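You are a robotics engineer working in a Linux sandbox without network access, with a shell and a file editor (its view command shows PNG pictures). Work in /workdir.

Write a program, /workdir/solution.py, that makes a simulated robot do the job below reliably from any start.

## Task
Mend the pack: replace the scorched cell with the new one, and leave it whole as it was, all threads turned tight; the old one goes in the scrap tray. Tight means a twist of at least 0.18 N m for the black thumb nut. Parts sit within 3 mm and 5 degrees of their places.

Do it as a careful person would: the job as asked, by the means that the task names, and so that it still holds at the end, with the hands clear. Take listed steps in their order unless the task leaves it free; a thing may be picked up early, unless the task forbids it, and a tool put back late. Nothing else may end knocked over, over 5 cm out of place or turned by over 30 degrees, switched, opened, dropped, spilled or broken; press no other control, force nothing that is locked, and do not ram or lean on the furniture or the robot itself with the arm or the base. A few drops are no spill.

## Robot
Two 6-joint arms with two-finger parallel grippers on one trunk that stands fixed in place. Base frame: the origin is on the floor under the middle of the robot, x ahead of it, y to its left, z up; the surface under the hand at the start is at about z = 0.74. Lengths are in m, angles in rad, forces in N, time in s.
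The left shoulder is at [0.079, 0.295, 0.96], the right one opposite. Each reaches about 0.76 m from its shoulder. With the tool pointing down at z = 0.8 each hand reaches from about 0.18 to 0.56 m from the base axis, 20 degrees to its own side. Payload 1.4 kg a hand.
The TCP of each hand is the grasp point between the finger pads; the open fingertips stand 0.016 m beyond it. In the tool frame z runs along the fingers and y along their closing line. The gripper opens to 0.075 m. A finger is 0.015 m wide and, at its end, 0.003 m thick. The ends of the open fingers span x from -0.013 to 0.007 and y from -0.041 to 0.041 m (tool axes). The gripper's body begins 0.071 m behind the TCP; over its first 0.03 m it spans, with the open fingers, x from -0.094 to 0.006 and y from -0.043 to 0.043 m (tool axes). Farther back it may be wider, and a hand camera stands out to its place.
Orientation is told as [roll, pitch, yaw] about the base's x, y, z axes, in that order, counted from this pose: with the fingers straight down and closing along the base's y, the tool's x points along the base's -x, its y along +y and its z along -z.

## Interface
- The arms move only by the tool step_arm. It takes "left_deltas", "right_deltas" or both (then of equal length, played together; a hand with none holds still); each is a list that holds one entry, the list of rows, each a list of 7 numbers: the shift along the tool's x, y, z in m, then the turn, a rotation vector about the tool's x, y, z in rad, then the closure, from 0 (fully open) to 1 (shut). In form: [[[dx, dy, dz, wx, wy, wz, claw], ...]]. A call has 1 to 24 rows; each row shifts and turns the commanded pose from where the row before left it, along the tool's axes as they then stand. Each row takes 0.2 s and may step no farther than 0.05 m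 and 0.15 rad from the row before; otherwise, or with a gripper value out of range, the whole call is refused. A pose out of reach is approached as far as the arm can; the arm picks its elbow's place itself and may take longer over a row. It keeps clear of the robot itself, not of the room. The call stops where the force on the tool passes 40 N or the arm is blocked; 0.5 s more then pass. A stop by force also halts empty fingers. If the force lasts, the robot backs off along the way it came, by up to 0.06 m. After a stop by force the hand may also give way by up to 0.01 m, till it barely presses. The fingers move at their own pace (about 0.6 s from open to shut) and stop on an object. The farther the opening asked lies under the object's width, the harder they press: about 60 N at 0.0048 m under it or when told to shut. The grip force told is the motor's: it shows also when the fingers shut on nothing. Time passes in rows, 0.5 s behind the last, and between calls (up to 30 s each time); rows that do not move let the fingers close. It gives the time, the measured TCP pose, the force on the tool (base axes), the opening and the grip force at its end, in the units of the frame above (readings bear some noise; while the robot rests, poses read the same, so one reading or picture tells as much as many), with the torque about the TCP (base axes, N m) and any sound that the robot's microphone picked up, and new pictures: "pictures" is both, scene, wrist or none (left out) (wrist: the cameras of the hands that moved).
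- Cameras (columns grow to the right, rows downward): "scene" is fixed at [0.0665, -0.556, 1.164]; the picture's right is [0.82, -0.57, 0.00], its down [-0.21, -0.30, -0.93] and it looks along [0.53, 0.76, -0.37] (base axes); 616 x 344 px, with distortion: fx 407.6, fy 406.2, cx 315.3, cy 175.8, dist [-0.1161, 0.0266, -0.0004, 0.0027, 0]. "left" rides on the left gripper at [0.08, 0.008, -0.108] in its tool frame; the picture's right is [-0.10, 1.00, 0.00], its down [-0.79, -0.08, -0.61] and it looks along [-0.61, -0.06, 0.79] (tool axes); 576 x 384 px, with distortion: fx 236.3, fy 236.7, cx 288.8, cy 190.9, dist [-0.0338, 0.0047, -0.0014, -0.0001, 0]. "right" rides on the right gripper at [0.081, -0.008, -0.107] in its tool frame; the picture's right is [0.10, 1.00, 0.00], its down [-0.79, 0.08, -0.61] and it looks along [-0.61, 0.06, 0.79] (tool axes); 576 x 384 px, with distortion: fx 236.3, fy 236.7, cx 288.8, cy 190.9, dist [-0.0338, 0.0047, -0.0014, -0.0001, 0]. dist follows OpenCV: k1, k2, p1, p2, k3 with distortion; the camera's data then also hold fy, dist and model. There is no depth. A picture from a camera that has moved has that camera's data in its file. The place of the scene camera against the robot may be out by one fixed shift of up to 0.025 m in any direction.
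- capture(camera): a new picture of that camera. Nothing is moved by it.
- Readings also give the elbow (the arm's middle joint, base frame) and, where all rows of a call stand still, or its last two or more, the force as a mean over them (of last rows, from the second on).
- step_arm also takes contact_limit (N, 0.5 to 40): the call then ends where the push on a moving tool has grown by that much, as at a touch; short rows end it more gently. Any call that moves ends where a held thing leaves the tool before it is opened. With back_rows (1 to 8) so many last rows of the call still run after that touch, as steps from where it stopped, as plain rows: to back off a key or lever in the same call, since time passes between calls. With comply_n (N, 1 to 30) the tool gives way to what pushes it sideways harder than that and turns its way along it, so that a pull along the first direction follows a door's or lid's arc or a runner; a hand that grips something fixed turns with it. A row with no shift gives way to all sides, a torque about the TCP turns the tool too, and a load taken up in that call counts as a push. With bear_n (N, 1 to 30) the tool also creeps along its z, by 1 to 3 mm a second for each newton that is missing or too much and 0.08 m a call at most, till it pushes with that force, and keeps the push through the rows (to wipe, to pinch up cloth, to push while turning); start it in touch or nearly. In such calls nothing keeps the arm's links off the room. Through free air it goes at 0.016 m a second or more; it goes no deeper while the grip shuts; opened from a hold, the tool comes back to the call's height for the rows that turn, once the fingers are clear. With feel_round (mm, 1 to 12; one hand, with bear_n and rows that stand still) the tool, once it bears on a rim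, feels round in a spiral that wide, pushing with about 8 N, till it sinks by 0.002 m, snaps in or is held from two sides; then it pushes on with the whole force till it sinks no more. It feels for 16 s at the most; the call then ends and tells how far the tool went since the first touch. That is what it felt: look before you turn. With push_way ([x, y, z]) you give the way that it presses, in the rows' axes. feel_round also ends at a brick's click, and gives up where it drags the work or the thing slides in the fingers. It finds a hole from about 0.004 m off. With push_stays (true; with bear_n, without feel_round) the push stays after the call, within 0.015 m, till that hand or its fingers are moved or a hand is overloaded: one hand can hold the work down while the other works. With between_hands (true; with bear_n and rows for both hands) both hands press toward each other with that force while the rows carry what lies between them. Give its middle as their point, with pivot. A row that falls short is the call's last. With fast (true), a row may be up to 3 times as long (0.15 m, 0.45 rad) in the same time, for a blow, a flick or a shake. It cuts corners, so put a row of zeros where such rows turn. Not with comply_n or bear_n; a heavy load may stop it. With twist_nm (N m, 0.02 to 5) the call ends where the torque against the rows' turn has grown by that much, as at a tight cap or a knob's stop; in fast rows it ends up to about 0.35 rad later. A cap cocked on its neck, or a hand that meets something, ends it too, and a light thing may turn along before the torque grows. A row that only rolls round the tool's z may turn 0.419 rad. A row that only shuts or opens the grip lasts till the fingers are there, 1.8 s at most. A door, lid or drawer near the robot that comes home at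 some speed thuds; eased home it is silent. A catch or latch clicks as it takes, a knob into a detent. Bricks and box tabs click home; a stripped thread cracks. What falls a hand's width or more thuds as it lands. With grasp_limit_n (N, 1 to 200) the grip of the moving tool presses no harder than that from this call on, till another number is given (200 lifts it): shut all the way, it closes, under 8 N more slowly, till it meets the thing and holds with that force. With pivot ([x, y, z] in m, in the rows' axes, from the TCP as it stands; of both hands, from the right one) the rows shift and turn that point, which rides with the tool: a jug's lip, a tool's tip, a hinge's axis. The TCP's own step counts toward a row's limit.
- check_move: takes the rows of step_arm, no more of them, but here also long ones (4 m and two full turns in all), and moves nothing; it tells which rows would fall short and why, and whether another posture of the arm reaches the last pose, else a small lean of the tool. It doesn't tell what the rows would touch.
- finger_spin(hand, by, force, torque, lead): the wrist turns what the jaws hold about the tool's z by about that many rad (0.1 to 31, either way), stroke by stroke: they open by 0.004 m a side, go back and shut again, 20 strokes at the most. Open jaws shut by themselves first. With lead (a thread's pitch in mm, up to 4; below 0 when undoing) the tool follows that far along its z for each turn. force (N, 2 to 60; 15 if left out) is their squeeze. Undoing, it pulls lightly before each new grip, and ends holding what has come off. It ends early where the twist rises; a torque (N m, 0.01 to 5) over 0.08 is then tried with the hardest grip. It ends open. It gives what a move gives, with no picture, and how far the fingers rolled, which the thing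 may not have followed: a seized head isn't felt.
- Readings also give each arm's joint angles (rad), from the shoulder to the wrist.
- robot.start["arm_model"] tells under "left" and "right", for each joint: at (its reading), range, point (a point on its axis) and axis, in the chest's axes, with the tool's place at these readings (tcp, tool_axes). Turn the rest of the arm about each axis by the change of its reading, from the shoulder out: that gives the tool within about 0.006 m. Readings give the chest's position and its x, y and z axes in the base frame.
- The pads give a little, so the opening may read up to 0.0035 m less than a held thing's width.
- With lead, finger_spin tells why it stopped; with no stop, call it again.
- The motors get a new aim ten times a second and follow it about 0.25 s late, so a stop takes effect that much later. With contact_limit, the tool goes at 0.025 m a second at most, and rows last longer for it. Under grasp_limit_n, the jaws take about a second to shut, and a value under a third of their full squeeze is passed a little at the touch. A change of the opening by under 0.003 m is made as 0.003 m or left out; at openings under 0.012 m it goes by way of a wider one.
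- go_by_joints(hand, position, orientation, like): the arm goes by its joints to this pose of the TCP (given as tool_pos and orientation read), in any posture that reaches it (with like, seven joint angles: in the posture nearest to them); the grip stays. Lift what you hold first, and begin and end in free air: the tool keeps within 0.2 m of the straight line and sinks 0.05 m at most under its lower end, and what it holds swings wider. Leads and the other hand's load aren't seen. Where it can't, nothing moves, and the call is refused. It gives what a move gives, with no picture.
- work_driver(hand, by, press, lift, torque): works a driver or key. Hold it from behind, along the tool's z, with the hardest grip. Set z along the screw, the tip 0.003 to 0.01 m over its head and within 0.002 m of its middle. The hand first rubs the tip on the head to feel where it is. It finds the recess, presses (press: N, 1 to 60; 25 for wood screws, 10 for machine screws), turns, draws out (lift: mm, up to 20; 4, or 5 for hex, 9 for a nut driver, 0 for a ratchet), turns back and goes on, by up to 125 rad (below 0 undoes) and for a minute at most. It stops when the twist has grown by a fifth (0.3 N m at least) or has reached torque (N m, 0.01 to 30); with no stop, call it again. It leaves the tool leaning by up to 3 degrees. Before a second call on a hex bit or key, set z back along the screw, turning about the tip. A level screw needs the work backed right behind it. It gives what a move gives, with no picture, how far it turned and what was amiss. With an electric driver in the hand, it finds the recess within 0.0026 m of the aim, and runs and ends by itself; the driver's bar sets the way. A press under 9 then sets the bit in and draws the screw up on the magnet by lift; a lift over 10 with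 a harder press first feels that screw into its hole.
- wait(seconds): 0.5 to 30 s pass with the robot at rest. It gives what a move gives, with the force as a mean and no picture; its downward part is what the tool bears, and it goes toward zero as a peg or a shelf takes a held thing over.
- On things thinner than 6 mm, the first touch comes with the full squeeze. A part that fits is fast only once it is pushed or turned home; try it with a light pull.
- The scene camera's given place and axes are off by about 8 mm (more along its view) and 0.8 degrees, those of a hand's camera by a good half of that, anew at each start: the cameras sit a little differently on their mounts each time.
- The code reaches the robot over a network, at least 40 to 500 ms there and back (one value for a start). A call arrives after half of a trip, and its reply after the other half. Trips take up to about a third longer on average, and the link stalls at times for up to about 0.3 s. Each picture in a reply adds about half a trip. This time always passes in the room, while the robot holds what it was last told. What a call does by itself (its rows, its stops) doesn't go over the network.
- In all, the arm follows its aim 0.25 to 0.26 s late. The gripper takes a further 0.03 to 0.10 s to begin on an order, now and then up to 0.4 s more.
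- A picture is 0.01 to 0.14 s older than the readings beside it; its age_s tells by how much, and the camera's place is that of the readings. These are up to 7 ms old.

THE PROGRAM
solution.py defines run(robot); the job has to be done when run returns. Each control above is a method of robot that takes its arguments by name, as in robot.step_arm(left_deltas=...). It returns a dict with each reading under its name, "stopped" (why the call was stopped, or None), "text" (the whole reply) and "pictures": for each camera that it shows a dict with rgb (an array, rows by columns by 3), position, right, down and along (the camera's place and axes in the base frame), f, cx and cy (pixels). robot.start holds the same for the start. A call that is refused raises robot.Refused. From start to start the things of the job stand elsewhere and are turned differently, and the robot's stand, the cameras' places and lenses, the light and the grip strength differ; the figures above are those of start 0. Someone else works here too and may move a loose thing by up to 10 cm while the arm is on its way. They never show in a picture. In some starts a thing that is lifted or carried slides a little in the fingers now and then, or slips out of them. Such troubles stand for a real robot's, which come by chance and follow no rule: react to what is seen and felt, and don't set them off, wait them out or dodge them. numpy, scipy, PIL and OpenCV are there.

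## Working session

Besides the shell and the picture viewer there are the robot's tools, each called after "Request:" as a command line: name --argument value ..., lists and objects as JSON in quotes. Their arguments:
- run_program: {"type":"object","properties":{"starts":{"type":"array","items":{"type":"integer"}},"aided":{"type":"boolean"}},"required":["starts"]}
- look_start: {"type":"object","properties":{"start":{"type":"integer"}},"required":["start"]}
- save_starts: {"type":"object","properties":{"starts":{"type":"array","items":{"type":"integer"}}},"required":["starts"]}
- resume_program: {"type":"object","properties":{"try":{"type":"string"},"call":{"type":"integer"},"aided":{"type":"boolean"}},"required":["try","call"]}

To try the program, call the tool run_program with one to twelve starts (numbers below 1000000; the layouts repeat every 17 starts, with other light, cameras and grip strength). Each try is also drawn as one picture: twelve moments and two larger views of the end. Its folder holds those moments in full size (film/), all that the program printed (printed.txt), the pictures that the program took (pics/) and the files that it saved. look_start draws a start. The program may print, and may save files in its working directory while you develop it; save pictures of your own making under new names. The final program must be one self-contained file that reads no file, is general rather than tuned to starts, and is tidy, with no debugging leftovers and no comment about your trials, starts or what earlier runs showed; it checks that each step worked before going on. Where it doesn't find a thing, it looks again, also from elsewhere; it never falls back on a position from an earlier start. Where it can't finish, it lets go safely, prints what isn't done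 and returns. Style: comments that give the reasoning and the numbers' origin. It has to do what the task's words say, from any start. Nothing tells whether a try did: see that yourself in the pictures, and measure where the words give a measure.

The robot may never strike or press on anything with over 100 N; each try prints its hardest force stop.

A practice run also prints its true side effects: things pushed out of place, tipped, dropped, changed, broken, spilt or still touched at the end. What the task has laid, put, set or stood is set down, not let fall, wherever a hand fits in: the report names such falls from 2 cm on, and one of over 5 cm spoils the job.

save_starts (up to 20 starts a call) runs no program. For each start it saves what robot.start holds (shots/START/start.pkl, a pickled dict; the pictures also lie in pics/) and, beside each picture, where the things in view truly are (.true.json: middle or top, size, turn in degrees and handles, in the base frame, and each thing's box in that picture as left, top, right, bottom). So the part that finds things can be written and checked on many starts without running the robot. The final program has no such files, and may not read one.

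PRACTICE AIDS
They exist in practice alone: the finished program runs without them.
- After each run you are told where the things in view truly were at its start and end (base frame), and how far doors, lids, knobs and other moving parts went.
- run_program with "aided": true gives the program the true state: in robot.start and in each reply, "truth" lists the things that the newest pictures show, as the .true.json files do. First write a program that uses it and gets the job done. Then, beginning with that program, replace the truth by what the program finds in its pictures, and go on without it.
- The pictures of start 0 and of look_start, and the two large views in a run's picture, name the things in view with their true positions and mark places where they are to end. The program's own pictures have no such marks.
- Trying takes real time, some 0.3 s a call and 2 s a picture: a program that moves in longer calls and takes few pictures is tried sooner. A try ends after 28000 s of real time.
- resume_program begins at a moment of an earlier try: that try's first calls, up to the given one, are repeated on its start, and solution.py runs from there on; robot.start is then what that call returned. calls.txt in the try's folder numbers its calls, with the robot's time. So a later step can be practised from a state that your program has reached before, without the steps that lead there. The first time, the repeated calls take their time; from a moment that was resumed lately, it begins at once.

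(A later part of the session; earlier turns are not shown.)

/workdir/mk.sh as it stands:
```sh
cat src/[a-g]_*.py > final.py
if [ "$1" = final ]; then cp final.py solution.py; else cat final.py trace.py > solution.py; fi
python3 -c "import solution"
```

```bash
cd /workdir; sh mk.sh final; cmp final.py solution.py && echo same; sed -n 1,330p solution.py
```

```text
same
"""Mends the five-cell pack: nuts, cover and contact strip off, the scorched cell into the scrap tray,
the new cell in, and everything back on with the nuts turned tight.

The motors' readings are off by several degrees, while the parts have a millimetre of play. So every move is
steered by the hand cameras: models of the parts are laid on the edges in their pictures, which tells where
the things are, how a part sits in the fingers, and how each arm's readings err.
"""
from collections import namedtuple

import cv2
import numpy as np
from numpy.linalg import inv, norm
from scipy.linalg import block_diag
from scipy.ndimage import gaussian_filter1d, maximum_filter
from scipy.spatial import ConvexHull
from scipy.spatial.transform import Rotation

MM = 1e-3
DEG = np.pi / 180
TURN = 2 * np.pi


class Mishap(Exception):
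    """Something went otherwise than planned, and the step has to be taken up anew."""


class Unfinished(Exception):
    """A step that could not be made to work."""


# ---------------------------------------------------------------- poses
# A pose is a 4 x 4 matrix. These functions also take whole arrays of them.

X, Y, Z = np.eye(3)


def pose(position=(0, 0, 0), rotvec=(0, 0, 0)):
    position, rotvec = np.broadcast_arrays(np.asarray(position, float), np.asarray(rotvec, float))
    out = np.zeros(position.shape[:-1] + (4, 4))
    out[..., :3, :3] = Rotation.from_rotvec(rotvec.reshape(-1, 3).copy()).as_matrix().reshape(position.shape + (3,))
    out[..., :3, 3], out[..., 3, 3] = position, 1
    return out


def up(height):
    return pose(np.multiply.outer(height, Z))


def turn(angle, axis=Z, centre=(0, 0, 0)):
    return pose(centre) @ pose(rotvec=np.multiply.outer(angle, axis)) @ pose(np.negative(centre))


def apply(frame, points):
    points = np.asarray(points, float)
    shift = frame[..., None, :3, 3] if points.ndim > 1 else frame[..., :3, 3]
    return points @ np.swapaxes(frame[..., :3, :3], -1, -2) + shift


def log(frame):
    """Shift and rotation vector of a pose: the inverse of exp()."""
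    shift = frame[..., :3, 3]
    rotvec = Rotation.from_matrix(frame[..., :3, :3].reshape(-1, 3, 3)).as_rotvec()
    return np.concatenate([shift, rotvec.reshape(shift.shape)], axis=-1)


def exp(twist):
    return pose(twist[..., :3], twist[..., 3:])


def adjoint(frame):
    """Carries a small motion told in a frame's own axes to the axes around it."""
    out = np.zeros(frame.shape[:-2] + (6, 6))
    out[..., :3, :3] = out[..., 3:, 3:] = frame[..., :3, :3]
    out[..., :3, 3:] = np.cross(frame[..., :3, 3:], frame[..., :3, :3], axis=-2)
    return out


def unit(vector):
    return np.asarray(vector, float) / np.maximum(norm(vector, axis=-1, keepdims=True), 1e-12)


def in_batches(work, poses, size=500):
    """Applies a function to an array of poses piece by piece, which keeps the memory that it needs small."""
    flat = poses.reshape(-1, 4, 4)
    results = [work(some) for some in np.array_split(flat, len(flat) // size + 1)]
    return np.concatenate(results).reshape(poses.shape[:-2])


def spread(shift, angle):
    """Covariance of a pose from its standard deviations in mm and degrees (one number, or one for each axis)."""
    return np.diag(np.r_[np.ones(3) * shift * MM, np.ones(3) * angle * DEG] ** 2)


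DOWN = np.diag([-1.0, 1.0, -1.0, 1.0])  # the tool with its fingers straight down and its camera toward -x
GRIP = np.array([1, 0, 10]) * MM  # parts are taken near the fingertips, which end 8 mm below this point of the tool


def tool_pose(point, yaw, tilt):
    """The tool with its grip at `point` and its jaws level, the wrist leaning toward the camera by `tilt`."""
    return pose(point) @ turn(yaw) @ turn(np.negative(tilt), Y) @ DOWN @ pose(-GRIP)


# ---------------------------------------------------------------- shapes
# Sizes are in mm, measured in pictures of the parts; colours are as they look beside the bench's mat.
# The bench frame has its origin on the mat under the pack's middle, y along the pack to the robot's left,
# x away from the pack's labelled front, and z up.

BLUE, BLACK, STEEL, GREY, WHITE = (75, 112, 148), (45, 47, 47), (150, 148, 146), (195, 195, 192), (215, 210, 200)
YELLOW, GREEN, RED, BROWN = (215, 190, 30), (42, 118, 78), (135, 32, 33), (50, 33, 22)
BRASS, COPPER, ORANGE, TIN = (130, 100, 45), (135, 82, 50), (165, 85, 44), (145, 140, 132)
UNKNOWN = (-1, -1, -1)
STUDS, SOCKETS = (87, -87), (-60, -30, 0, 30, 60)  # along y
CELL_SEAT, STRIP_SEAT, COVER_SEAT, NUT_SEAT = 12 * MM, 77 * MM, 71 * MM, 96 * MM  # heights of their undersides
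OPEN = 75 * MM


class Solid:
    """A convex solid, from its corners in mm. Only a traced one is looked for; the others just hide things."""

    def __init__(self, corners, colour, traced=True):
        hull = ConvexHull(np.array(corners, float))
        planes, face = np.unique(hull.equations.round(6), axis=0, return_inverse=True)
        pairs = [(a, k, b) for a, row in enumerate(hull.neighbors) for k, b in enumerate(row) if face[a] < face[b]]
        self.corners = hull.points[hull.vertices] * MM
        self.planes = planes * [1, 1, 1, MM]
        self.edges = np.array([hull.points[np.delete(hull.simplices[a], k)] for a, k, _ in pairs]) * MM
        self.sides = np.array([(face[a], face[b]) for a, _, b in pairs])
        self.triangles, self.normals = hull.points[hull.simplices] * MM, hull.equations[:, :3]
        self.colour, self.traced = colour, traced

    def moved(self, frame):
        return Solid(apply(frame, self.corners) / MM, self.colour, self.traced)

    def entry(self, starts, ways):
        """How far along each ray it is met: 0 from inside, and infinity where the ray misses."""
        height, slope = starts @ self.planes[:, :3].T + self.planes[:, 3], ways @ self.planes[:, :3].T
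        reach = -height / np.where(slope == 0, 1e-12, slope)
        enter = np.where(slope < 0, reach, 0).max(-1, initial=0)
        return np.where(enter < np.where(slope >= 0, reach, np.inf).min(-1), enter, np.inf)

    def surface(self, spacing):
        """Rows of point, normal and colour, all over the solid."""
        rows = []
        for corners, normal in zip(self.triangles, self.normals):
            count = int(norm(corners - np.roll(corners, 1, axis=0), axis=1).max() / spacing) + 1
            a, b = np.tril_indices(count + 1)
            points = np.c_[count - a, b, a - b] @ corners / count
            rows.append(np.c_[points, np.tile(np.r_[normal, self.colour], (len(points), 1))])
        return np.vstack(rows)


def box(xs, ys, zs, colour, traced=True):
    return Solid([(x, y, z) for x in xs for y in ys for z in zs], colour, traced)


def circle(radius, count=32):
    return radius * np.array([(np.cos(a), np.sin(a)) for a in np.arange(count) * TURN / count])


def prism(outline, zs, colour, traced=True):
    return Solid([(x, y, z) for x, y in outline for z in zs], colour, traced)


def rod(radius, zs, colour, y=0, traced=True):
    return prism(circle(radius) + (0, y), zs, colour, traced)


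def walls(outer, inner, zs, colour):
    """A ring of walls between two outlines."""
    return [prism([outer[k - 1], outer[k], inner[k - 1], inner[k]], zs, colour) for k in range(len(outer))]


def octagon(x, y, corner):
    half = [(x, y - corner), (x - corner, y), (corner - x, y), (-x, y - corner)]
    return half + [(-a, -b) for a, b in half]


def thin_out(points, spacing):
    """Indices of the first of these points in each cube of this size."""
    return np.unique(np.floor(points / spacing), axis=0, return_index=True)[1]


def cloud(solids, spacing):
    """The solids' corners, and points on their faces about this far apart."""
    faces = np.vstack([solid.surface(spacing)[:, :3] for solid in solids])
    return np.vstack([solid.corners for solid in solids] + [faces[thin_out(faces, spacing)]])


class Shape:
    """A rigid body made of solids.

    rests: the angles from upright, in degrees, at which it stays put. A round one is the same all round its z.
    """

    def __init__(self, solids, rests=(0,), is_round=False):
        self.solids, self.is_round, self.leans = solids, is_round, np.array(rests) * DEG
        self.points = cloud(solids, 2.5 * MM)
        corners = np.vstack([solid.corners for solid in solids])
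        corners = corners[ConvexHull(corners).vertices]
        self.corners = corners[thin_out(corners, 7 * MM)]
        low, high = self.points.min(0), self.points.max(0)
        self.middle, self.size = (low + high) / 2, (high - low).max()
        self.rests = [self.laid(turn(lean, X) @ pose(-self.middle), 0) for lean in self.leans]
        # Marks are points of the surface that look out into the open. By their colours the body is known in a picture.
        marks = np.vstack([solid.surface(self.size / 50) for solid in solids])
        marks = marks[np.random.default_rng(0).permutation(len(marks))]
        for solid in solids:
            starts, ways = marks[:, :3] + 0.05 * MM * marks[:, 3:6], marks[:, 3:6]
            marks = marks[solid.entry(starts, ways) == np.inf]
        self.marks = marks[np.sort(thin_out(marks[:, :3], self.size / 40))]
        self.colours = np.unique(self.marks[:, 6:], axis=0)
        self.spins = turn(np.arange(0, 360 if is_round else 1, 15) * DEG)
        # Its outline hardly tells these apart.
        self.flips = turn(np.array([0, np.pi] if is_round else [0]), X, self.middle)

    def laid(self, place, floor):
        """The nearest pose in which it is at rest on a floor of this height."""
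        lean = np.arccos(np.clip(place[2, 2], -1, 1))
        rest = self.leans[np.abs(self.leans - lean).argmin()]
        place = turn(rest - lean, unit(np.cross(Z, place[:3, 2])), apply(place, self.middle)) @ place
        return up(floor - apply(place, self.points)[:, 2].min()) @ place


class Part(Shape):
    """A shape that is handled, by jaws that close along its x.

    grips: the heights at which they take it, the usual one first; width: how wide it is there.
    force: their squeeze in N, as gentle as the part's handling allows.
    entry: how far over its seat it first meets the pack; draw: how far it has to be raised to be clear of it.
    halts: the angles from upright at which it may be let go on the mat, to settle in the nearest rest.
    slant: how far the hand may lean from the vertical before the fingers hide it from the camera.
    """

    def __init__(self, solids, grips, width, force, entry, draw, halts=(0,), slant=47, is_round=False):
        super().__init__(solids, (0, 90, 180) if is_round else (0,), is_round)
        self.grip, self.width, self.force = grips[0] * MM, width * MM, force
        self.entry, self.draw = entry * MM, draw * MM
        leaning = turn(np.array(halts) * DEG, X) @ pose(-self.middle)
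        self.halts = up(-apply(leaning, self.points)[..., 2].min(1)) @ leaning
        self.opening, self.slant = min(self.width + 20 * MM, OPEN), slant * DEG
        self.sparse = cloud(solids, 12 * MM)
        self.keys = np.outer([0] if is_round else STUDS, Y) * MM  # the points that have to meet socket or studs
        # A short part fits between the fingers any way up. Over a long one, camera or palm would touch it.
        yaws, tilts = ([90], np.arange(-180, 180, 5)) if is_round else ([-90, 90], np.arange(10, 41, 5))
        self.grasps = np.vstack([tool_pose(grip * MM * Z, yaw * DEG, tilts * DEG) for grip in grips for yaw in yaws])
        self.unusual = np.abs(apply(self.grasps, GRIP)[:, 2] - self.grip) > 1 * MM


def finger(side, colour, margin=0.0):
    """One finger in the tool frame with the jaws shut, from its sections: z, far edge, outer and inner face."""
    sections = ((16, -5.3, 2.8, -0.2), (-11, -29, 7.6, 0.5), (-30, -51, 15.5, 3),
                (-49, -84, 23.2, 1), (-62, -92, 23.2, 1))
    return [Solid([(x, side * y, z + margin) for z, far, outer, inner in pair
                   for x, y in ((7 + margin, inner - margin), (7 + margin, outer + margin),
                                (far, inner - margin), (far, inner + 2 + margin))], colour)
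            for pair in zip(sections, sections[1:])]


def cell(sleeve, band, ring):
    """A cell, plus end up. Its sleeve is in two pieces so that the rim of its socket is traced too."""
    solids = [rod(13, (0, 29.2), sleeve), rod(13, (29.2, 63.3), sleeve), band,
              rod(11, (63.3, 64), ring), rod(5.4, (64, 65), STEEL)]
    return Part(solids, grips=(50, 30), width=26, force=30, entry=29.2, draw=68, halts=(0, 90), slant=63, is_round=True)


FINGERS = {side: finger(side, (52, 52, 52)) for side in (-1, 1)}
FINGER_MASKS = {side: finger(side, UNKNOWN, 0.8) for side in (-1, 1)}
PALM = [box((-94, 12), (-62, 62), (-100, -61), UNKNOWN)]
CAMERA_AND_WRIST = [box((66, 94), (-22, 22), (-122, -94), UNKNOWN), box((0, 66), (-12, 12), (-128, -105), UNKNOWN),
                    box((-90, 3), (-45, 45), (-200, -100), UNKNOWN)]
FINGER_POINTS = {side: cloud(FINGERS[side], 9 * MM) for side in (-1, 1)}
BODY_POINTS = cloud(PALM + CAMERA_AND_WRIST, 18 * MM)
HAND_CORNERS = np.vstack([solid.corners for solid in PALM + CAMERA_AND_WRIST]
                         + [GRIP + (0, y * MM, 0) for y in (-41, 41)])

MAT = [box((-2000, 2000), (-2000, 2000), (-10, 0), BLUE, False)]
FIXTURE = Shape([box((-47, 47), (-127.2, 127.2), (0, 7.6), STEEL), box((-45.2, -34), (-35, 35), (7.6, 8.3), YELLOW)]
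                + [box((a * x0, a * x1), (b * y0, b * 106), (7.6, 19), BLACK)
                   for x0, x1, y0 in ((22.5, 30, 85), (9, 22.5, 98.5)) for a in (-1, 1) for b in (-1, 1)])
BASE = Shape([box((-22, 22), (-98, 98), (7.6, 41.2), BLACK), box((-22.1, -22), (20, 70), (29.2, 38.8), GREY),
              box((-22.1, -22), (-63.3, -27), (29.8, 38.4), (150, 50, 55), False)]
             + [rod(6, (41.2, 77), BLACK, y) for y in STUDS] + [rod(3, (77, 104), (118, 120, 116), y) for y in STUDS])
GOOD_CELL = cell(GREEN, rod(13.1, (55.8, 58.6), (160, 180, 170), traced=False), (172, 52, 46))
SCORCHED_CELL = cell(BROWN, rod(13.1, (43, 56), (28, 22, 20), traced=False), (42, 38, 35))
STRIP = Part([box((-10.9, 10.9), (-95.2, 95.2), (0, 1.4), COPPER),
              Solid([(a * x, b * y, z) for a in (-1, 1) for b in (-1, 1)
                     for x, y, z in ((8.2, 15.8, 1.4), (8.2, 15.8, 12.3), (6.3, 13.8, 14.3))], ORANGE)]
             + [rod(radius, (1.4, top), colour, y) for y in (-60, -30, 30, 60)
                for radius, top, colour in ((5, 1.5, TIN), (3, 1.6, COPPER))],
             grips=(13.5,), width=17, force=20, entry=27.5, draw=32)
COVER = Part([box((-23.9, 23.9), (-102, 102), (0, 25), GREY),
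              prism(((-12.3, -45.2), (-12.3, -19.2), (12.6, -32.2)), (25, 25.1), BLACK, False),
              prism(((-10, -42), (-10, -22.4), (8.8, -32.2)), (25, 25.2), YELLOW)],
             grips=(13,), width=48, force=25, entry=27.5, draw=37)
NUT = Part([rod(8, (0, 5.2), BRASS, traced=False), rod(14.1, (5.2, 15.9), BLACK), rod(3.2, (15.9, 15.95), (5, 5, 5))],
           grips=(13.5, 4.5), width=28, force=40, entry=2.5, draw=10, halts=(0, 20, 105), is_round=True)
TRAY = Shape([prism(octagon(54.5, 74.5, 5), (0, 4), RED), box((-54.6, -54.5), (-46, 46), (8, 28), STEEL, False)]
             + walls(octagon(54.5, 74.5, 5), octagon(52, 72, 4), (4, 35), RED))
HOLDER = Shape([box((-34, 34), (-34, 34), (0, 6), (72, 80, 82))]
               + walls(circle(17, 12), circle(14, 12), (6, 24), BLACK))
LEAFLET = Shape([Solid([(x + back, y, z) for x, z in ((0, 0), (152, 264)) for y in (-213, 213) for back in (0, 3)],
                       WHITE)])
# ---------------------------------------------------------------- laying shapes on a picture's edges

def is_mat(rgb, share=0.5):
    """Whether a colour has this share of the mat's blueness: shadow and sheen do, black that mirrors it doesn't."""
    return (rgb[..., 2:] > rgb[..., :2] * (BLUE[2] / np.array(BLUE[:2])) ** share).all(-1) & (rgb[..., 2] > 50)


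def tone(rgb):
    """Colour as brightness and two hues, scaled so that shading and grain make about one unit."""
    r, g, b = np.moveaxis(np.log(np.maximum(rgb, 0) + 25.0), -1, 0)
    return np.stack([(r + g + b) / 3 / 0.25, (r - g) / 0.17, ((r + g) / 2 - b) / 0.17], axis=-1)


def heed(due):
    """Weights for a tone's three parts: the stronger its hue, the less counts its brightness, which sheen changes."""
    return np.where([True, False, False], 1 / (1 + norm(due[..., 1:], axis=-1, keepdims=True) / 3), 1)


def alike(seen, due):
    """How alike two tones are, from 0 to 1."""
    return np.exp(-((heed(due) * (seen - due)) ** 2).sum(-1) / 8)


class Picture:
    """A picture with its lens. Spots on it are told in the pixels of an ideal lens, from its middle."""

    def __init__(self, data):
        self.data = data
```

```bash
cd /workdir; cat src/g_job.py
```

```text
# ---------------------------------------------------------------- the job

PITCH = 1 * MM
NUT_FREE = NUT_SEAT + 5.8 * MM  # a nut leaves its thread here, still 2.5 mm down over the stud's tip
# The tilted hand turns a nut about the upright, between the yaws `low` and `high`, and goes back with open jaws.
Strokes = namedtuple("Strokes", "arm tilt low high")


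class Job(Handler):
    """The steps of the job. Each goes by the state that it finds, so that it can be taken up again at any point."""

    old_cell = None

    def plan_strokes(self, nut):
        """The arm and tilt with the longest stroke at this nut."""
        yaws, relief, plans = np.arange(-200, 201, 5) * DEG, self.relief(nut), []
        for arm in self.arms:
            for tilt in np.arange(20, 46, 5) * DEG:
                hands = tool_pose(apply(nut.seat, NUT.grip * Z), yaws, tilt)
                fine = self.room(arm, NUT, hands, relief, up([0, 16 * MM])) > 0.08
                ends = np.flatnonzero(np.diff(np.r_[0, fine, 0])).reshape(-1, 2)
                for first, last in ends:
                    span = min(yaws[last - 1] - yaws[first], 180 * DEG)
                    middle = (yaws[last - 1] + yaws[first]) / 2
                    merit = span - 1.5 * abs(tilt - 25 * DEG) - 20 * DEG * (arm is not self.arm)
                    plans.append((merit, Strokes(arm, tilt, middle - span / 2, middle + span / 2)))
        plans = [plan for plan in plans if plan[1].high - plan[1].low > 30 * DEG]
        if not plans:
            raise Unfinished(f"neither arm can turn the {nut.name}")
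        return max(plans, key=lambda plan: plan[0])[1]

    @staticmethod
    def at_nut(nut, strokes, yaw, rise=0):
        """The hand round the nut at this yaw, raised by `rise`."""
        return up(nut.floor - NUT_SEAT + rise) @ tool_pose(apply(nut.seat, NUT.grip * Z), yaw, strokes.tilt)

    def on_stud(self, nut, height):
        """Notes that the nut is on its stud. There it may be on the thread, and is never just carried off."""
        nut.holder, nut.seated, self.arm.held = None, True, None
        nut.floor = float(np.clip(height, NUT_SEAT, NUT_FREE))
        nut.pose = up(nut.floor - NUT_SEAT) @ nut.seat

    def nut_height(self, nut):
        """Looks at a nut on its stud and returns its height as seen."""
        if not self.look(nut, 0.4, 0):
            raise Mishap(f"the {nut.name} doesn't show on its stud")
        height = nut.pose[2, 3]
        self.on_stud(nut, nut.floor)
        return height

    def reach_nut(self, nut, strokes, first, other):
        """Brings the open jaws round the nut at the yaw `first`, with looks over the whole stroke from `other`."""
        if strokes.arm is not self.arm:
            self.use(strokes.arm)
        for yaw in (other, (first + other) / 2, first):
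            self.travel(self.at_nut(nut, strokes, yaw))
            self.look()
        self.arm.play(self.arm.pause(1, NUT.opening))
        self.arm.move(self.at_nut(nut, strokes, first))

    def stroke(self, nut, strokes, start, end, **options):
        """Shuts the jaws on the nut and turns it, following its thread. Returns whether a twist stopped it."""
        arm = self.arm
        arm.wound[:] = 0
        arm.settle(self.at_nut(nut, strokes, start), [GRIP], 1 * MM)
        arm.play(arm.pause(1, 0), grasp_limit_n=NUT.force)
        if abs(arm.width - NUT.width) > 4 * MM:
            arm.play(arm.pause(1, NUT.opening))
            raise Mishap(f"the fingers missed the {nut.name}")
        yaws = np.linspace(start, end, 25)
        rises = np.clip(nut.floor + (yaws - start) / TURN * PITCH, NUT_SEAT, NUT_FREE) - nut.floor
        stopped = arm.play(arm.rows(self.at_nut(nut, strokes, yaws, rises), 0.01), **options)
        self.on_stud(nut, nut.floor + (self.yaw(start) - start) / TURN * PITCH)
        return stopped

    def yaw(self, near):
        """The hand's yaw, within half a turn of `near`."""
        jaws = self.arm.tool[:3, 1]
        return near + (np.arctan2(-jaws[0], jaws[1]) - near + np.pi) % TURN - np.pi

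    def go_back(self, nut, strokes, start):
        """Opens the jaws and takes them round the nut to the start of the next stroke."""
        arm = self.arm
        yaws = np.linspace(np.clip(self.yaw((strokes.low + strokes.high) / 2), strokes.low, strokes.high), start, 25)
        arm.play(arm.pause(3, NUT.opening) + arm.rows(self.at_nut(nut, strokes, yaws)))

    def unscrew(self, nut):
        """Turns the nut off its thread, and ends holding it."""
        strokes = self.plan_strokes(nut)
        span = strokes.high - strokes.low
        self.reach_nut(nut, strokes, strokes.low, strokes.high)
        # The last stroke straddles the thread's end, so that the nut isn't let go once it is free.
        turning = max((NUT_FREE + 0.2 * MM - nut.floor) / PITCH * TURN - span / 2, 0)
        count = int(np.ceil(turning / span))
        for index, sweep in enumerate([turning / max(count, 1)] * count + [span] * int(np.ceil(3 * TURN / span))):
            if index % 4 == 0 or index >= count - 1:
                self.nut_height(nut)
            self.stroke(nut, strokes, strokes.low, strokes.low + sweep)
            if index >= count and self.lift_off(nut):
                return
            self.go_back(nut, strokes, strokes.low)
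        raise Unfinished(f"the {nut.name} doesn't come off")

    def lift_off(self, nut):
        """Raises the gripped nut a little. If the pack comes along, it is still on its thread and is put back."""
        arm, start = self.arm, self.arm.tool
        self.rise(start, 7 * MM)
        picture = arm.picture()
        self.hold(nut, start)
        # The pack's end may have risen with it, so this view is left loose and isn't learnt from.
        doubt = nut.doubt(inv(nut.pose) @ pose(GRIP), spread((1.5, 0.5, 1.5), 1))
        fit = self.fit(picture, {nut: (nut.pose, doubt)}, unsteady=spread(1.5, 1))
        if fit.shows(1) and (inv(fit.view) @ fit.pose(1))[2, 3] > NUT_FREE + 2 * MM:
            self.rise(up(7 * MM) @ start, NUT.draw - 5 * MM)
            self.look()
            return True
        self.on_stud(nut, NUT_FREE)
        arm.move(start, 0.005)
        return False

    def start_nut(self, nut):
        """Puts the nut on its stud and turns it onto the thread before it is let go."""
        stud, tip = nut.seat[:3, 3], up(NUT_FREE - NUT_SEAT) @ nut.seat
        motions = np.vstack([up([0, NUT.draw]), turn(np.array([-45, -90]) * DEG, Z, stud)])
        goal = self.fetch(nut, Goals(tip[None], 0, motions))
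        arm = self.arm
        self.insert(nut, goal)
        hands = up(-1.5 * MM) @ turn(np.arange(0, -121, -5) * DEG, Z, stud) @ goal @ inv(nut.pose)
        self.on_stud(nut, NUT_FREE - 0.3 * MM)
        hands = hands[np.logical_and.accumulate(arm.solve(hands)[1] > 0.05)]
        arm.play((arm.rows(hands, 0.008) if len(hands) else []) + arm.pause(2))
        arm.play(arm.pause(1, NUT.opening))
        self.nut_height(nut)

    def screw_on(self, nut):
        """Runs the nut down and turns it tight."""
        if not nut.seated:
            self.start_nut(nut)
        strokes = self.plan_strokes(nut)
        span = strokes.high - strokes.low
        self.reach_nut(nut, strokes, strokes.high, strokes.low)
        for index in range(int(9 * TURN / span)):
            if index % 4 == 0:
                seen = self.nut_height(nut)
                if abs(seen - nut.floor) > 1 * MM:
                    self.on_stud(nut, seen)
            if self.stroke(nut, strokes, strokes.high, strokes.low, twist_nm=0.3) and self.is_tight(nut, strokes):
                self.arm.play(self.arm.pause(1, NUT.opening))
                if self.nut_height(nut) < NUT_SEAT + 1.2 * MM:
                    return self.on_stud(nut, NUT_SEAT)
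                self.unscrew(nut)
                raise Mishap(f"the {nut.name} jammed above the cover")
            self.go_back(nut, strokes, strokes.high)
        raise Unfinished(f"the {nut.name} doesn't get tight")

    def is_tight(self, nut, strokes):
        """Turns the gripped nut on by small steps, and tells whether the twist at rest gets to 0.38 N m.

        That is the 0.18 asked for and 0.2 for the joints' friction in the reading. The jaws slip at about 0.55.
        """
        arm = self.arm
        yaw = self.yaw((strokes.low + strokes.high) / 2)
        for yaw in np.arange(yaw - 3 * DEG, max(yaw - 30 * DEG, strokes.low - 4 * DEG), -4 * DEG):
            arm.play(arm.rows(self.at_nut(nut, strokes, yaw)) + arm.pause(3))
            if arm.twist > 0.38:
                return True
        return False

    def book_berths(self):
        """Keeps the long parts' best places free for them: those within reach of a hand that reaches the pack."""
        for part in (self.strip, self.cover):
            goals, grasps = self.berths(part), part.shape.grasps
            merits = [np.where(arm.solve(part.seat @ grasps)[1] > 0.1, self.rate(arm, part, goals, grasps), -np.inf)
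                      for arm in self.arms]
            if len(goals.places):
                part.berth = goals.places[np.max(merits, axis=(0, 2, 3)).argmax()]

    def take_off(self, part):
        """Takes a part off the pack and stands it upright on the mat."""
        if part.shape is NUT and part.seated:
            self.unscrew(part)
        if part.holder or part.seated or part.floor > 1 * MM or part.pose[2, 2] < 0.9:
            self.set_down(part, self.fetch(part, self.berths(part)))

    def find_scorched(self):
        """Tells the scorched cell from the others by its colours."""
        for lookout in ((-60, 0, 150, 0, 25), (-60, 40, 150, -30, 25), (-70, -40, 170, 20, 15)):
            sight = self.visit(lookout)
            odds = np.array([sight.agreement(SCORCHED_CELL, cell.pose) - sight.agreement(GOOD_CELL, cell.pose)
                             for cell in self.cells])
            if (odds > 0).sum() == 1:
                cell = self.old_cell = self.cells[odds.argmax()]
                cell.name, cell.shape, self.new_cell.seat = "scorched cell", SCORCHED_CELL, cell.seat
                return
        raise Mishap("no one cell looks scorched")

    def in_tray(self, cell):
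        return not cell.holder and (np.abs(apply(inv(self.tray.pose), cell.middle)) < np.array([45, 65, 45]) * MM).all()

    def scrap(self):
        """Stands the scorched cell in the scrap tray."""
        cell = self.old_cell
        if not self.in_tray(cell):
            spots = np.array([(x, y, 4) for x in (-20, 0, 20) for y in (-40, -20, 0, 20, 40)]) * MM
            places = pose(apply(self.tray.shape.laid(self.tray.pose, 0), spots))
            self.set_down(cell, self.fetch(cell, Goals(places, -norm(spots, axis=1), up([0, 45 * MM]))), into=self.tray)
        if not self.in_tray(cell):
            raise Mishap("the scorched cell isn't in the tray")
        self.things.remove(cell)

    def is_home(self, part):
        """Whether the part lies in its seat: within 3 mm of it, the play that it has there, and fully down."""
        points = np.vstack([part.shape.keys, part.shape.middle])
        off = apply(part.pose, points) - apply(part.seat, points)
        return norm(off[:, :2], axis=1).max() < 3 * MM and np.abs(off[:, 2]).max() < 1.5 * MM

    def put_back(self, part):
        """Brings a cell, the strip or the cover into its seat."""
        if part.holder or not self.is_home(part):
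            self.insert(part, self.fetch(part, Goals(part.seat[None], 0, up([0, part.shape.draw]))))
            self.let_go(part.seat[2, 3])
        if not self.is_home(part):
            raise Mishap(f"the {part.name} isn't down in its seat")
        part.pose, part.seated = part.shape.laid(part.pose, part.seat[2, 3]), True

    def recover(self, thing):
        """Finds a missing thing. Nothing can lie this near its seat but in it, or for a nut on its stud."""
        self.find(thing)
        off = None if thing.seat is None else thing.middle - apply(thing.seat, thing.shape.middle)
        thing.seated = off is not None and norm(off[:2]) < 8 * MM and abs(off[2]) < 7.5 * MM and thing.pose[2, 2] > 0.9
        if thing.seated and thing.shape is NUT:
            self.on_stud(thing, thing.pose[2, 3])
        elif thing.seated:
            thing.pose, thing.floor = thing.seat, thing.seat[2, 3]

    def steps(self):
        """The job in its order: what is to be done, the method that does it, and the part for that."""
        return [("look over the bench", self.survey), ("find room for the parts", self.book_berths),
                *((f"take off the {part.name}", self.take_off, part) for part in (*self.nuts, self.cover, self.strip)),
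                ("find the scorched cell", self.find_scorched), ("put the scorched cell in the tray", self.scrap),
                *((f"put in the {part.name}", self.put_back, part) for part in (self.new_cell, self.strip, self.cover)),
                *((f"screw on the {nut.name}", self.screw_on, nut) for nut in self.nuts[::-1]),
                ("make sure that the first nut is still tight", self.screw_on, self.nuts[1])]

    def persist(self, what, step, *parts):
        """Does a step of the job, taking it up again after a mishap, once all things are found again."""
        for _ in range(12):
            try:
                for thing in self.lost() if self.sight else []:
                    self.recover(thing)
                return step(*parts)
            except (Mishap, np.linalg.LinAlgError) as mishap:  # a fit that breaks down calls for a new picture too
                print(f"While trying to {what}: {mishap}.")
                if not self.arm.held:
                    self.arm.play(self.arm.pause(1, max(self.arm.width, NUT.opening)))
        raise Unfinished("it went wrong twelve times")

    def retire(self):
        """Puts down what is still held, and takes the hands away."""
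        if self.arm.held:
            self.shed(self.arm.held)
        for arm in sorted(self.arms, key=lambda arm: arm is not self.arm):
            self.route(arm, arm.home)


def run(robot):
    job = Job(robot)
    steps = job.steps()
    try:
        while steps:
            job.persist(*steps[0])
            del steps[0]
        print("The pack is mended.")
    except Unfinished as reason:
        print(f"Stopped, as {reason}. Not done: {'; '.join(step[0] for step in steps)}.")
    for _ in range(3):
        try:
            return job.retire()
        except Mishap as mishap:
            print(f"While taking the hands away: {mishap}.")
```

```bash
cd /workdir; cat src/f_hands.py
```

```text
# ---------------------------------------------------------------- picking and placing

# Where a part is to go: the poses that will do, a bonus for each, and the motions (in the bench frame)
# that the hand must be able to make from there.
Goals = namedtuple("Goals", "places bonus motions")
LIFT = up([0, 30 * MM])
TOUCH = 6.5  # N; on the way down, the joints' friction alone reads up to 4
REGRASP = 0.06  # the merit that one more putting down and picking up is worth


class Handler(Bench):
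    """Moves parts about. A hand pose's merit is mainly the room, in rad, that it leaves the arm's joints."""

    def room(self, arm, shape, hands, relief, motions):
        """The joints' room at these hand poses and through the motions; -1 where the hand would touch something."""
        flat = hands.reshape(-1, 4, 4)
        room = np.full(len(flat), -1.0)
        fingers = np.vstack([finger_points(shape.opening), finger_points(shape.width)])
        # The hand has to point down, with its jaws about level.
        at = np.flatnonzero((flat[:, 2, 2] < -np.cos(shape.slant)) & (np.abs(flat[:, 2, 1]) < 0.3))
        at = at[relief.gap(flat[at], BODY_POINTS, 10 * MM) > 8 * MM]
        at = at[relief.gap(flat[at], fingers, 3 * MM) > 1.5 * MM]
        room[at] = np.inf
        for motion in motions:
            room[at] = np.minimum(room[at], in_batches(lambda some: arm.solve(some)[1], motion @ flat[at], 3000))
            at = at[room[at] > 0]
        # A near miss counts like a cramped joint.
        room[at] = np.minimum(room[at], np.maximum(0.12, 10 * relief.gap(flat[at], BODY_POINTS, 20 * MM)))
        return room.reshape(hands.shape[:-2])

    def rate(self, arm, part, goals, grasps, least=0.06):
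        """The merit of handling a part at each goal, in each of its spins, by each grasp, given the least room."""
        hands = (goals.places[:, None] @ part.shape.spins)[:, :, None] @ grasps
        room = self.room(arm, part.shape, hands, self.relief(part), goals.motions)
        # At a tilt of 25 degrees a finger's wedge stands upright; from the front the camera sees the most.
        tilt, roll, facing = hands[..., 2, 0] + np.sin(25 * DEG), hands[..., 2, 1], hands[..., 0, 0]
        taste = -0.1 * np.abs(tilt) - 0.3 * np.abs(roll) - 0.03 * facing
        merit = np.minimum(room, 0.25) + taste - 0.03 * (arm is not self.arm) + np.reshape(goals.bonus, (-1, 1, 1))
        return np.where(room > least, merit, -np.inf)

    def space(self, part, places, booked=()):
        """How far the part would be, at these poses, from anything but bare mat and from the berths of `booked`."""
        free = self.bare & (self.relief(part).within(Relief.CELL) == 0)
        for other in booked:
            free[Relief.cells(apply(other.berth, other.shape.points))] = False
        free = cv2.distanceTransform(free.astype(np.uint8), cv2.DIST_L2, 5) * Relief.CELL
        return in_batches(lambda some: free[Relief.cells(apply(some, part.shape.sparse))].min(-1), places)

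    def clearings(self, part, rest, yaws, count, apart):
        """The best places on the mat where the part can be put down in this rest."""
        spots = Relief.spots(10 * MM, (0.3, 0.4))
        places = pose(spots)[:, None] @ turn(yaws) @ rest
        booked = [other for other in self.things if other.seated and other.berth is not None and other is not part]
        # An open finger needs 15 mm beside the part; 35 mm also leave room for a neighbour's, and for a part to roll.
        spare = self.space(part, places, booked)
        bonus = 4 * np.minimum(spare - 35 * MM, 0) - 0.2 * (spare <= 15 * MM)
        bonus[self.space(part, places) <= 15 * MM] = -np.inf
        # Beside and behind the pack the leaflet is in the way of hand and sight, so the mat before it comes first.
        bonus -= (0.5 * norm(spots[:, :2] - part.nook, axis=1) + 0.3 * (spots[:, 0] > -65 * MM))[:, None]
        best, chosen = bonus.max(1), []
        while len(chosen) < count and best.max() > -np.inf:
            chosen.append(best.argmax())
            best[norm(spots - spots[chosen[-1]], axis=1) < apart] = -np.inf
        fine = bonus[chosen] > -np.inf
        return Goals(places[chosen][fine], bonus[chosen][fine], LIFT)

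    def berths(self, part):
        """Where a part can be stood once it is off the pack. Few places suit a long one, so all are weighed."""
        if part.shape.is_round:
            return self.clearings(part, part.shape.rests[0], np.zeros(1), 20, 30 * MM)
        return self.clearings(part, part.shape.rests[0], np.arange(-30, 31, 15) * DEG, 1000, 14 * MM)

    def detours(self, part, direct):
        """Ways to a goal by putting the part down and taking it anew, from the merits of the direct ones.

        Returns the merit of each arm's each grasp, and the places to put it down with the merit of going on.
        """
        shape = part.shape
        yaws = np.arange(0, 360, 30) * DEG
        halts = [self.clearings(part, halt, yaws if halt[2, 2] < 0.99 else yaws[:1], 5, 80 * MM)
                 for halt in shape.halts]
        halts = Goals(np.vstack([halt.places for halt in halts]), 0, LIFT)
        settled = halts._replace(places=np.reshape([shape.laid(place, 0) for place in halts.places], (-1, 4, 4)))
        puts, picks = (np.array([self.rate(arm, part, goals, shape.grasps).max(1) for arm in self.arms])
                       for goals in (halts, settled))  # by arm, halt and grasp
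        held = direct
        for _ in range(3):
            onward = np.minimum(picks, held[:, None]).max((0, 2), initial=-np.inf) - REGRASP
            held = np.maximum(direct, np.minimum(puts, onward[:, None]).max(1, initial=-np.inf))
        return held, halts, onward

    def direct(self, part, goals):
        """For each arm and grasp, the merit of the best goal."""
        merits = np.array([self.rate(arm, part, goals, part.shape.grasps) for arm in self.arms])
        return merits.max((1, 2), initial=-np.inf)

    def choose_grasp(self, part, goals):
        """The arm, and the tool's pose on the part, by which it is best brought to one of the goals."""
        shape = part.shape
        # A lying cell may be taken askew, since the closing jaws turn it square to them.
        lying = shape.width * 2 < shape.size and abs(part.pose[2, 2]) < 0.5
        skews = np.arange(-30, 31, 10) * DEG if lying else np.zeros(1)
        places = turn(skews, Z, apply(part.pose, shape.grip * Z)) @ part.pose
        here = Goals(places, -0.5 * np.abs(skews), up([0, shape.draw if part.seated else 30 * MM]))
        picks = np.array([self.rate(arm, part, here, shape.grasps) for arm in self.arms])  # by arm, skew, spin, grasp
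        picks[:, skews != 0] -= np.where(shape.unusual, np.inf, 0)
        held = self.direct(part, goals)
        if np.minimum(picks.max((1, 2)), held).max() < 0:
            held = self.detours(part, held)[0]
        # The weaker end decides, and the other breaks ties.
        held = held[:, None, None]
        merit = np.minimum(picks, held) + 0.1 * (picks + held) - 0.1 * shape.unusual
        if merit.max() == -np.inf:
            self.travel(tool_pose(part.middle, 0, 25 * DEG), roughly=True)
            self.watch(part, 3, 3)
            raise Mishap(f"no grasp brings the {part.name} to its place")
        arm, skew, spin, grasp = np.unravel_index(merit.argmax(), merit.shape)
        return self.arms[arm], inv(part.pose) @ places[skew] @ shape.spins[spin] @ shape.grasps[grasp]

    def fetch(self, part, goals):
        """Gets the part into a hand so that it can be brought to one of the goals, and returns that one."""
        for _ in range(4):
            arm, grasp = (part.holder, None) if part.holder else self.choose_grasp(part, goals)
            if arm is not self.arm:
                self.use(arm)
            if not part.holder:
                self.pick(part, grasp)
            goal = self.best_goal(part, goals)
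            if goal is not None:
                return goal
            _, halts, onward = self.detours(part, self.direct(part, goals))
            halt = self.best_goal(part, halts, onward)
            if halt is None:
                self.shed(part)
            else:
                self.set_down(part, halt)
        raise Mishap(f"the {part.name} doesn't come to lie right")

    def best_goal(self, part, goals, onward=np.inf):
        """The best of the goals for the part as it is held, or None. A grasp may cost half of the planned room."""
        merit = self.rate(self.arm, part, goals, inv(part.pose)[None], least=0.03)[..., 0]
        merit = np.minimum(merit, np.reshape(onward, (-1, 1))) + 0.1 * merit
        if merit.max(initial=-np.inf) == -np.inf:
            return None
        place, spin = np.unravel_index(merit.argmax(), merit.shape)
        return goals.places[place] @ part.shape.spins[spin]

    def watch(self, thing, shift, angle, in_jaws=False):
        """Looks at a thing, which has to be where it was."""
        if not self.look(thing, shift, angle, in_jaws):
            raise Mishap(f"the {thing.name} isn't where it was")
        for other in self.lost():
            self.spot(other)
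            if other.missing:
                raise Mishap(f"the {other.name} isn't where it was")

    def pick(self, part, grasp):
        """Takes the part by this grasp, looking all the way down, and draws it clear."""
        arm, shape = self.arm, part.shape
        leeway = 1 if part.seated else 3
        self.travel(up(28 * MM) @ part.pose @ grasp)
        arm.play(arm.pause(1, shape.opening))
        self.watch(part, leeway, leeway)
        if not part.seated:
            now, flipped = (self.sight.agreement(shape, part.pose @ flip) for flip in (shape.flips[0], shape.flips[-1]))
            if flipped > now + 0.1:
                part.pose = part.pose @ shape.flips[-1]
                raise Mishap(f"the {part.name} is the other way round")
            if self.room(arm, shape, part.pose @ grasp, self.relief(part), LIFT[:1]) < 0:
                raise Mishap(f"the {part.name} needs another grasp")
        for height, within in ((28 * MM, 2.5 * MM), (0, 1 * MM)):  # at the first, the fingertips are just above it
            arm.move(up(height) @ part.pose @ grasp)
            self.watch(part, 1.5, 1.5, in_jaws=height == 0)
            arm.settle(up(height) @ part.pose @ grasp, [GRIP], within)
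        arm.play(arm.pause(1, 0), grasp_limit_n=shape.force)
        if abs(arm.width - shape.width) > 4 * MM:
            arm.play(arm.pause(1, shape.opening))
            raise Mishap(f"the fingers missed the {part.name}")
        start, seated = arm.tool, part.seated
        self.hold(part, start)
        self.rise(start, shape.draw if seated else 15 * MM)
        self.look()
        # A part that has slid toward the fingertips may fall on the way, so it is put back and taken anew.
        origin = start @ inv(part.grasp)
        if norm(apply(part.pose @ part.grasp, GRIP) - GRIP) > 4 * MM:
            self.lower(origin, np.arange(self.height_over(origin) - 2 * MM, -10 * MM, -2 * MM))
            if self.height_over(origin) < 3 * MM:
                self.let_go(part.floor)
                part.seated = seated
                raise Mishap(f"the {part.name} slid in the fingers")
            self.rise(arm.tool, 10 * MM)

    def hold(self, part, hand):
        """Notes that the jaws, at this pose, have shut on the part, which sets it square and midway between them."""
        place = inv(hand) @ part.pose
        middle = apply(place, apply(inv(place), GRIP) * Z)
        square = turn(np.arcsin(place[1, 2]), unit(np.cross(Y, place[:3, 2])), middle)
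        part.pose = part.taken = pose(-middle * Y) @ square @ place
        part.holder, part.grasp, part.seated, self.arm.held = self.arm, inv(part.pose), False, part

    def rise(self, start, height):
        """Raises the hand straight up from this pose, in steps that keep it from dragging the pack sideways."""
        arm = self.arm
        for step in np.linspace(0, height, int(np.ceil(height / (9 * MM))) + 1)[1:]:
            arm.correct(arm.sideways(start, GRIP), 0.5)
            arm.move(up(step) @ start, 0.005)

    def height_over(self, goal):
        """How high the held part is over its goal."""
        part = self.arm.held
        return (apply(self.arm.tool @ part.pose, part.shape.middle) - apply(goal, part.shape.middle))[2]

    def lower(self, goal, heights, limit=TOUCH):
        """Aims the held part at these heights over its goal in turn, till it is down or pushes with `limit`.

        Returns whether it went through them freely. The arm pushes with 1.5 to 6 N for each mm that it is held back.
        """
        arm, part = self.arm, self.arm.held
        hand = goal @ inv(part.pose)
        for height in heights:
            arm.correct(arm.sideways(hand, apply(part.pose, part.shape.middle)), 0.5)
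            arm.move(up(height) @ hand, 0.005)
            if arm.push > limit:
                arm.move(up(height + arm.push / 4 * MM) @ hand, 0.005)
                return False
            if self.height_over(goal) < -0.7 * MM:
                return False
        return True

    def let_go(self, floor):
        """Opens the jaws and sees that the part stays put."""
        arm, part = self.arm, self.arm.held
        part.pose, part.floor, part.holder, arm.held = part.shape.laid(arm.tool @ part.pose, floor), floor, None, None
        arm.play(arm.pause(1, part.shape.opening))
        self.watch(part, 2, 2, in_jaws=True)

    def set_down(self, part, goal, into=None):
        """Stands the held part on the mat, or in the tray `into`."""
        arm = self.arm
        self.travel(goal @ inv(part.pose))
        for height in (30 * MM, 10 * MM):
            if into:
                before = into.middle
                self.watch(into, 3, 2)
                goal = pose((into.middle - before) * [1, 1, 0]) @ goal
            else:
                self.look()
            if self.lost() or not into and self.space(part, goal) < 8 * MM:
                raise Mishap(f"the place for the {part.name} isn't free")
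            if self.room(arm, part.shape, goal @ inv(part.pose), self.relief(), LIFT[:1]) < 0:
                raise Mishap(f"the {part.name} has shifted in the fingers")
            arm.move(up(height) @ goal @ inv(part.pose))
        unfelt = self.lower(goal, np.r_[6, np.arange(3, -11, -1.5)] * MM)
        if self.height_over(goal) > 7 * MM:
            raise Mishap(f"something is in the way of the {part.name}")
        if unfelt:  # a slanting hand gives way rather than pushes; left so, it would jump as the jaws open
            arm.move(up(self.height_over(goal) - 4 * MM) @ goal @ inv(part.pose), 0.005)
        self.let_go(apply(goal, part.shape.points)[:, 2].min())

    def shed(self, part):
        """The last resort for a part that sits badly in the jaws: it is let go where it or a finger meets the mat."""
        part.pose = inv(part.grasp)
        yaws = np.arange(0, 360, 30) * DEG
        for rest in part.shape.rests:
            goal = self.best_goal(part, self.clearings(part, rest, yaws, 20, 30 * MM))
            if goal is not None:
                self.travel(goal @ part.grasp)
                self.arm.move(up(40 * MM) @ goal @ part.grasp)
                self.lower(goal, np.arange(38, -11, -2) * MM)
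                return self.let_go(0)
        raise Mishap(f"there is no place to put the {part.name} down")

    def insert(self, part, goal):
        """Lowers the held part into the pack until it bears on its seat."""
        arm, shape = self.arm, part.shape

        def hand(height, offset=(0, 0, 0)):
            return pose(offset) @ up(height) @ goal @ inv(part.pose)

        # What is held hides much of the pack, so the first look is taken from a little aside.
        self.travel(hand(shape.draw, -45 * MM * X), roughly=True)
        self.look()
        self.travel(hand(0))
        self.look()
        if self.room(arm, shape, hand(0), self.relief(), up([0, shape.draw])) < 0.01:
            raise Mishap(f"the {part.name} has shifted in the fingers")
        over = shape.entry + 7 * MM
        if shape.draw > over + 10 * MM:  # a cell first passes between its neighbours, with 4 mm to spare
            arm.move(hand(shape.draw + 3 * MM))
            arm.settle(hand(shape.draw + 3 * MM), apply(part.pose, shape.keys), 1.2 * MM, level=True)
            if not self.lower(goal, np.arange(shape.draw, over, -4 * MM)):
                raise Mishap(f"the {part.name} doesn't pass")
        # A picture tells the least along its line of sight, so the retries go that way first.
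        ahead, aside = unit(hand(0)[:3, 0] * [1, 1, 0]), hand(0)[:3, 1]
        for a, b in ((0, 0), (1, 0), (-1, 0), (0, 1), (0, -1), (2, 0), (-2, 0), (0, 0)):
            offset = (a * ahead + b * aside) * 1.1 * MM
            arm.move(hand(over, offset), 0.005)
            arm.wound[:] = 0
            self.look()
            arm.move(hand(shape.entry + 1.5 * MM, offset), 0.003)
            arm.settle(hand(shape.entry + 1.5 * MM, offset), apply(part.pose, shape.keys), 0.5 * MM, level=True)
            place = pose(offset) @ goal
            # Once it is well inside, a snug fit is given a firm push, though not one that slides it in the jaws.
            freely = self.lower(place, shape.entry - np.arange(0, 10, 1.5) * MM)
            if freely and self.height_over(goal) < shape.entry - 4 * MM:
                self.lower(place, np.arange(shape.entry - 12 * MM, 4 * MM, -3.5 * MM), 20)
                self.lower(place, np.arange(3, -12, -1.5) * MM, 20)
            self.look()
            if self.height_over(goal) < min(3 * MM, shape.entry / 2):
                return
        raise Mishap(f"the {part.name} doesn't go in")
```

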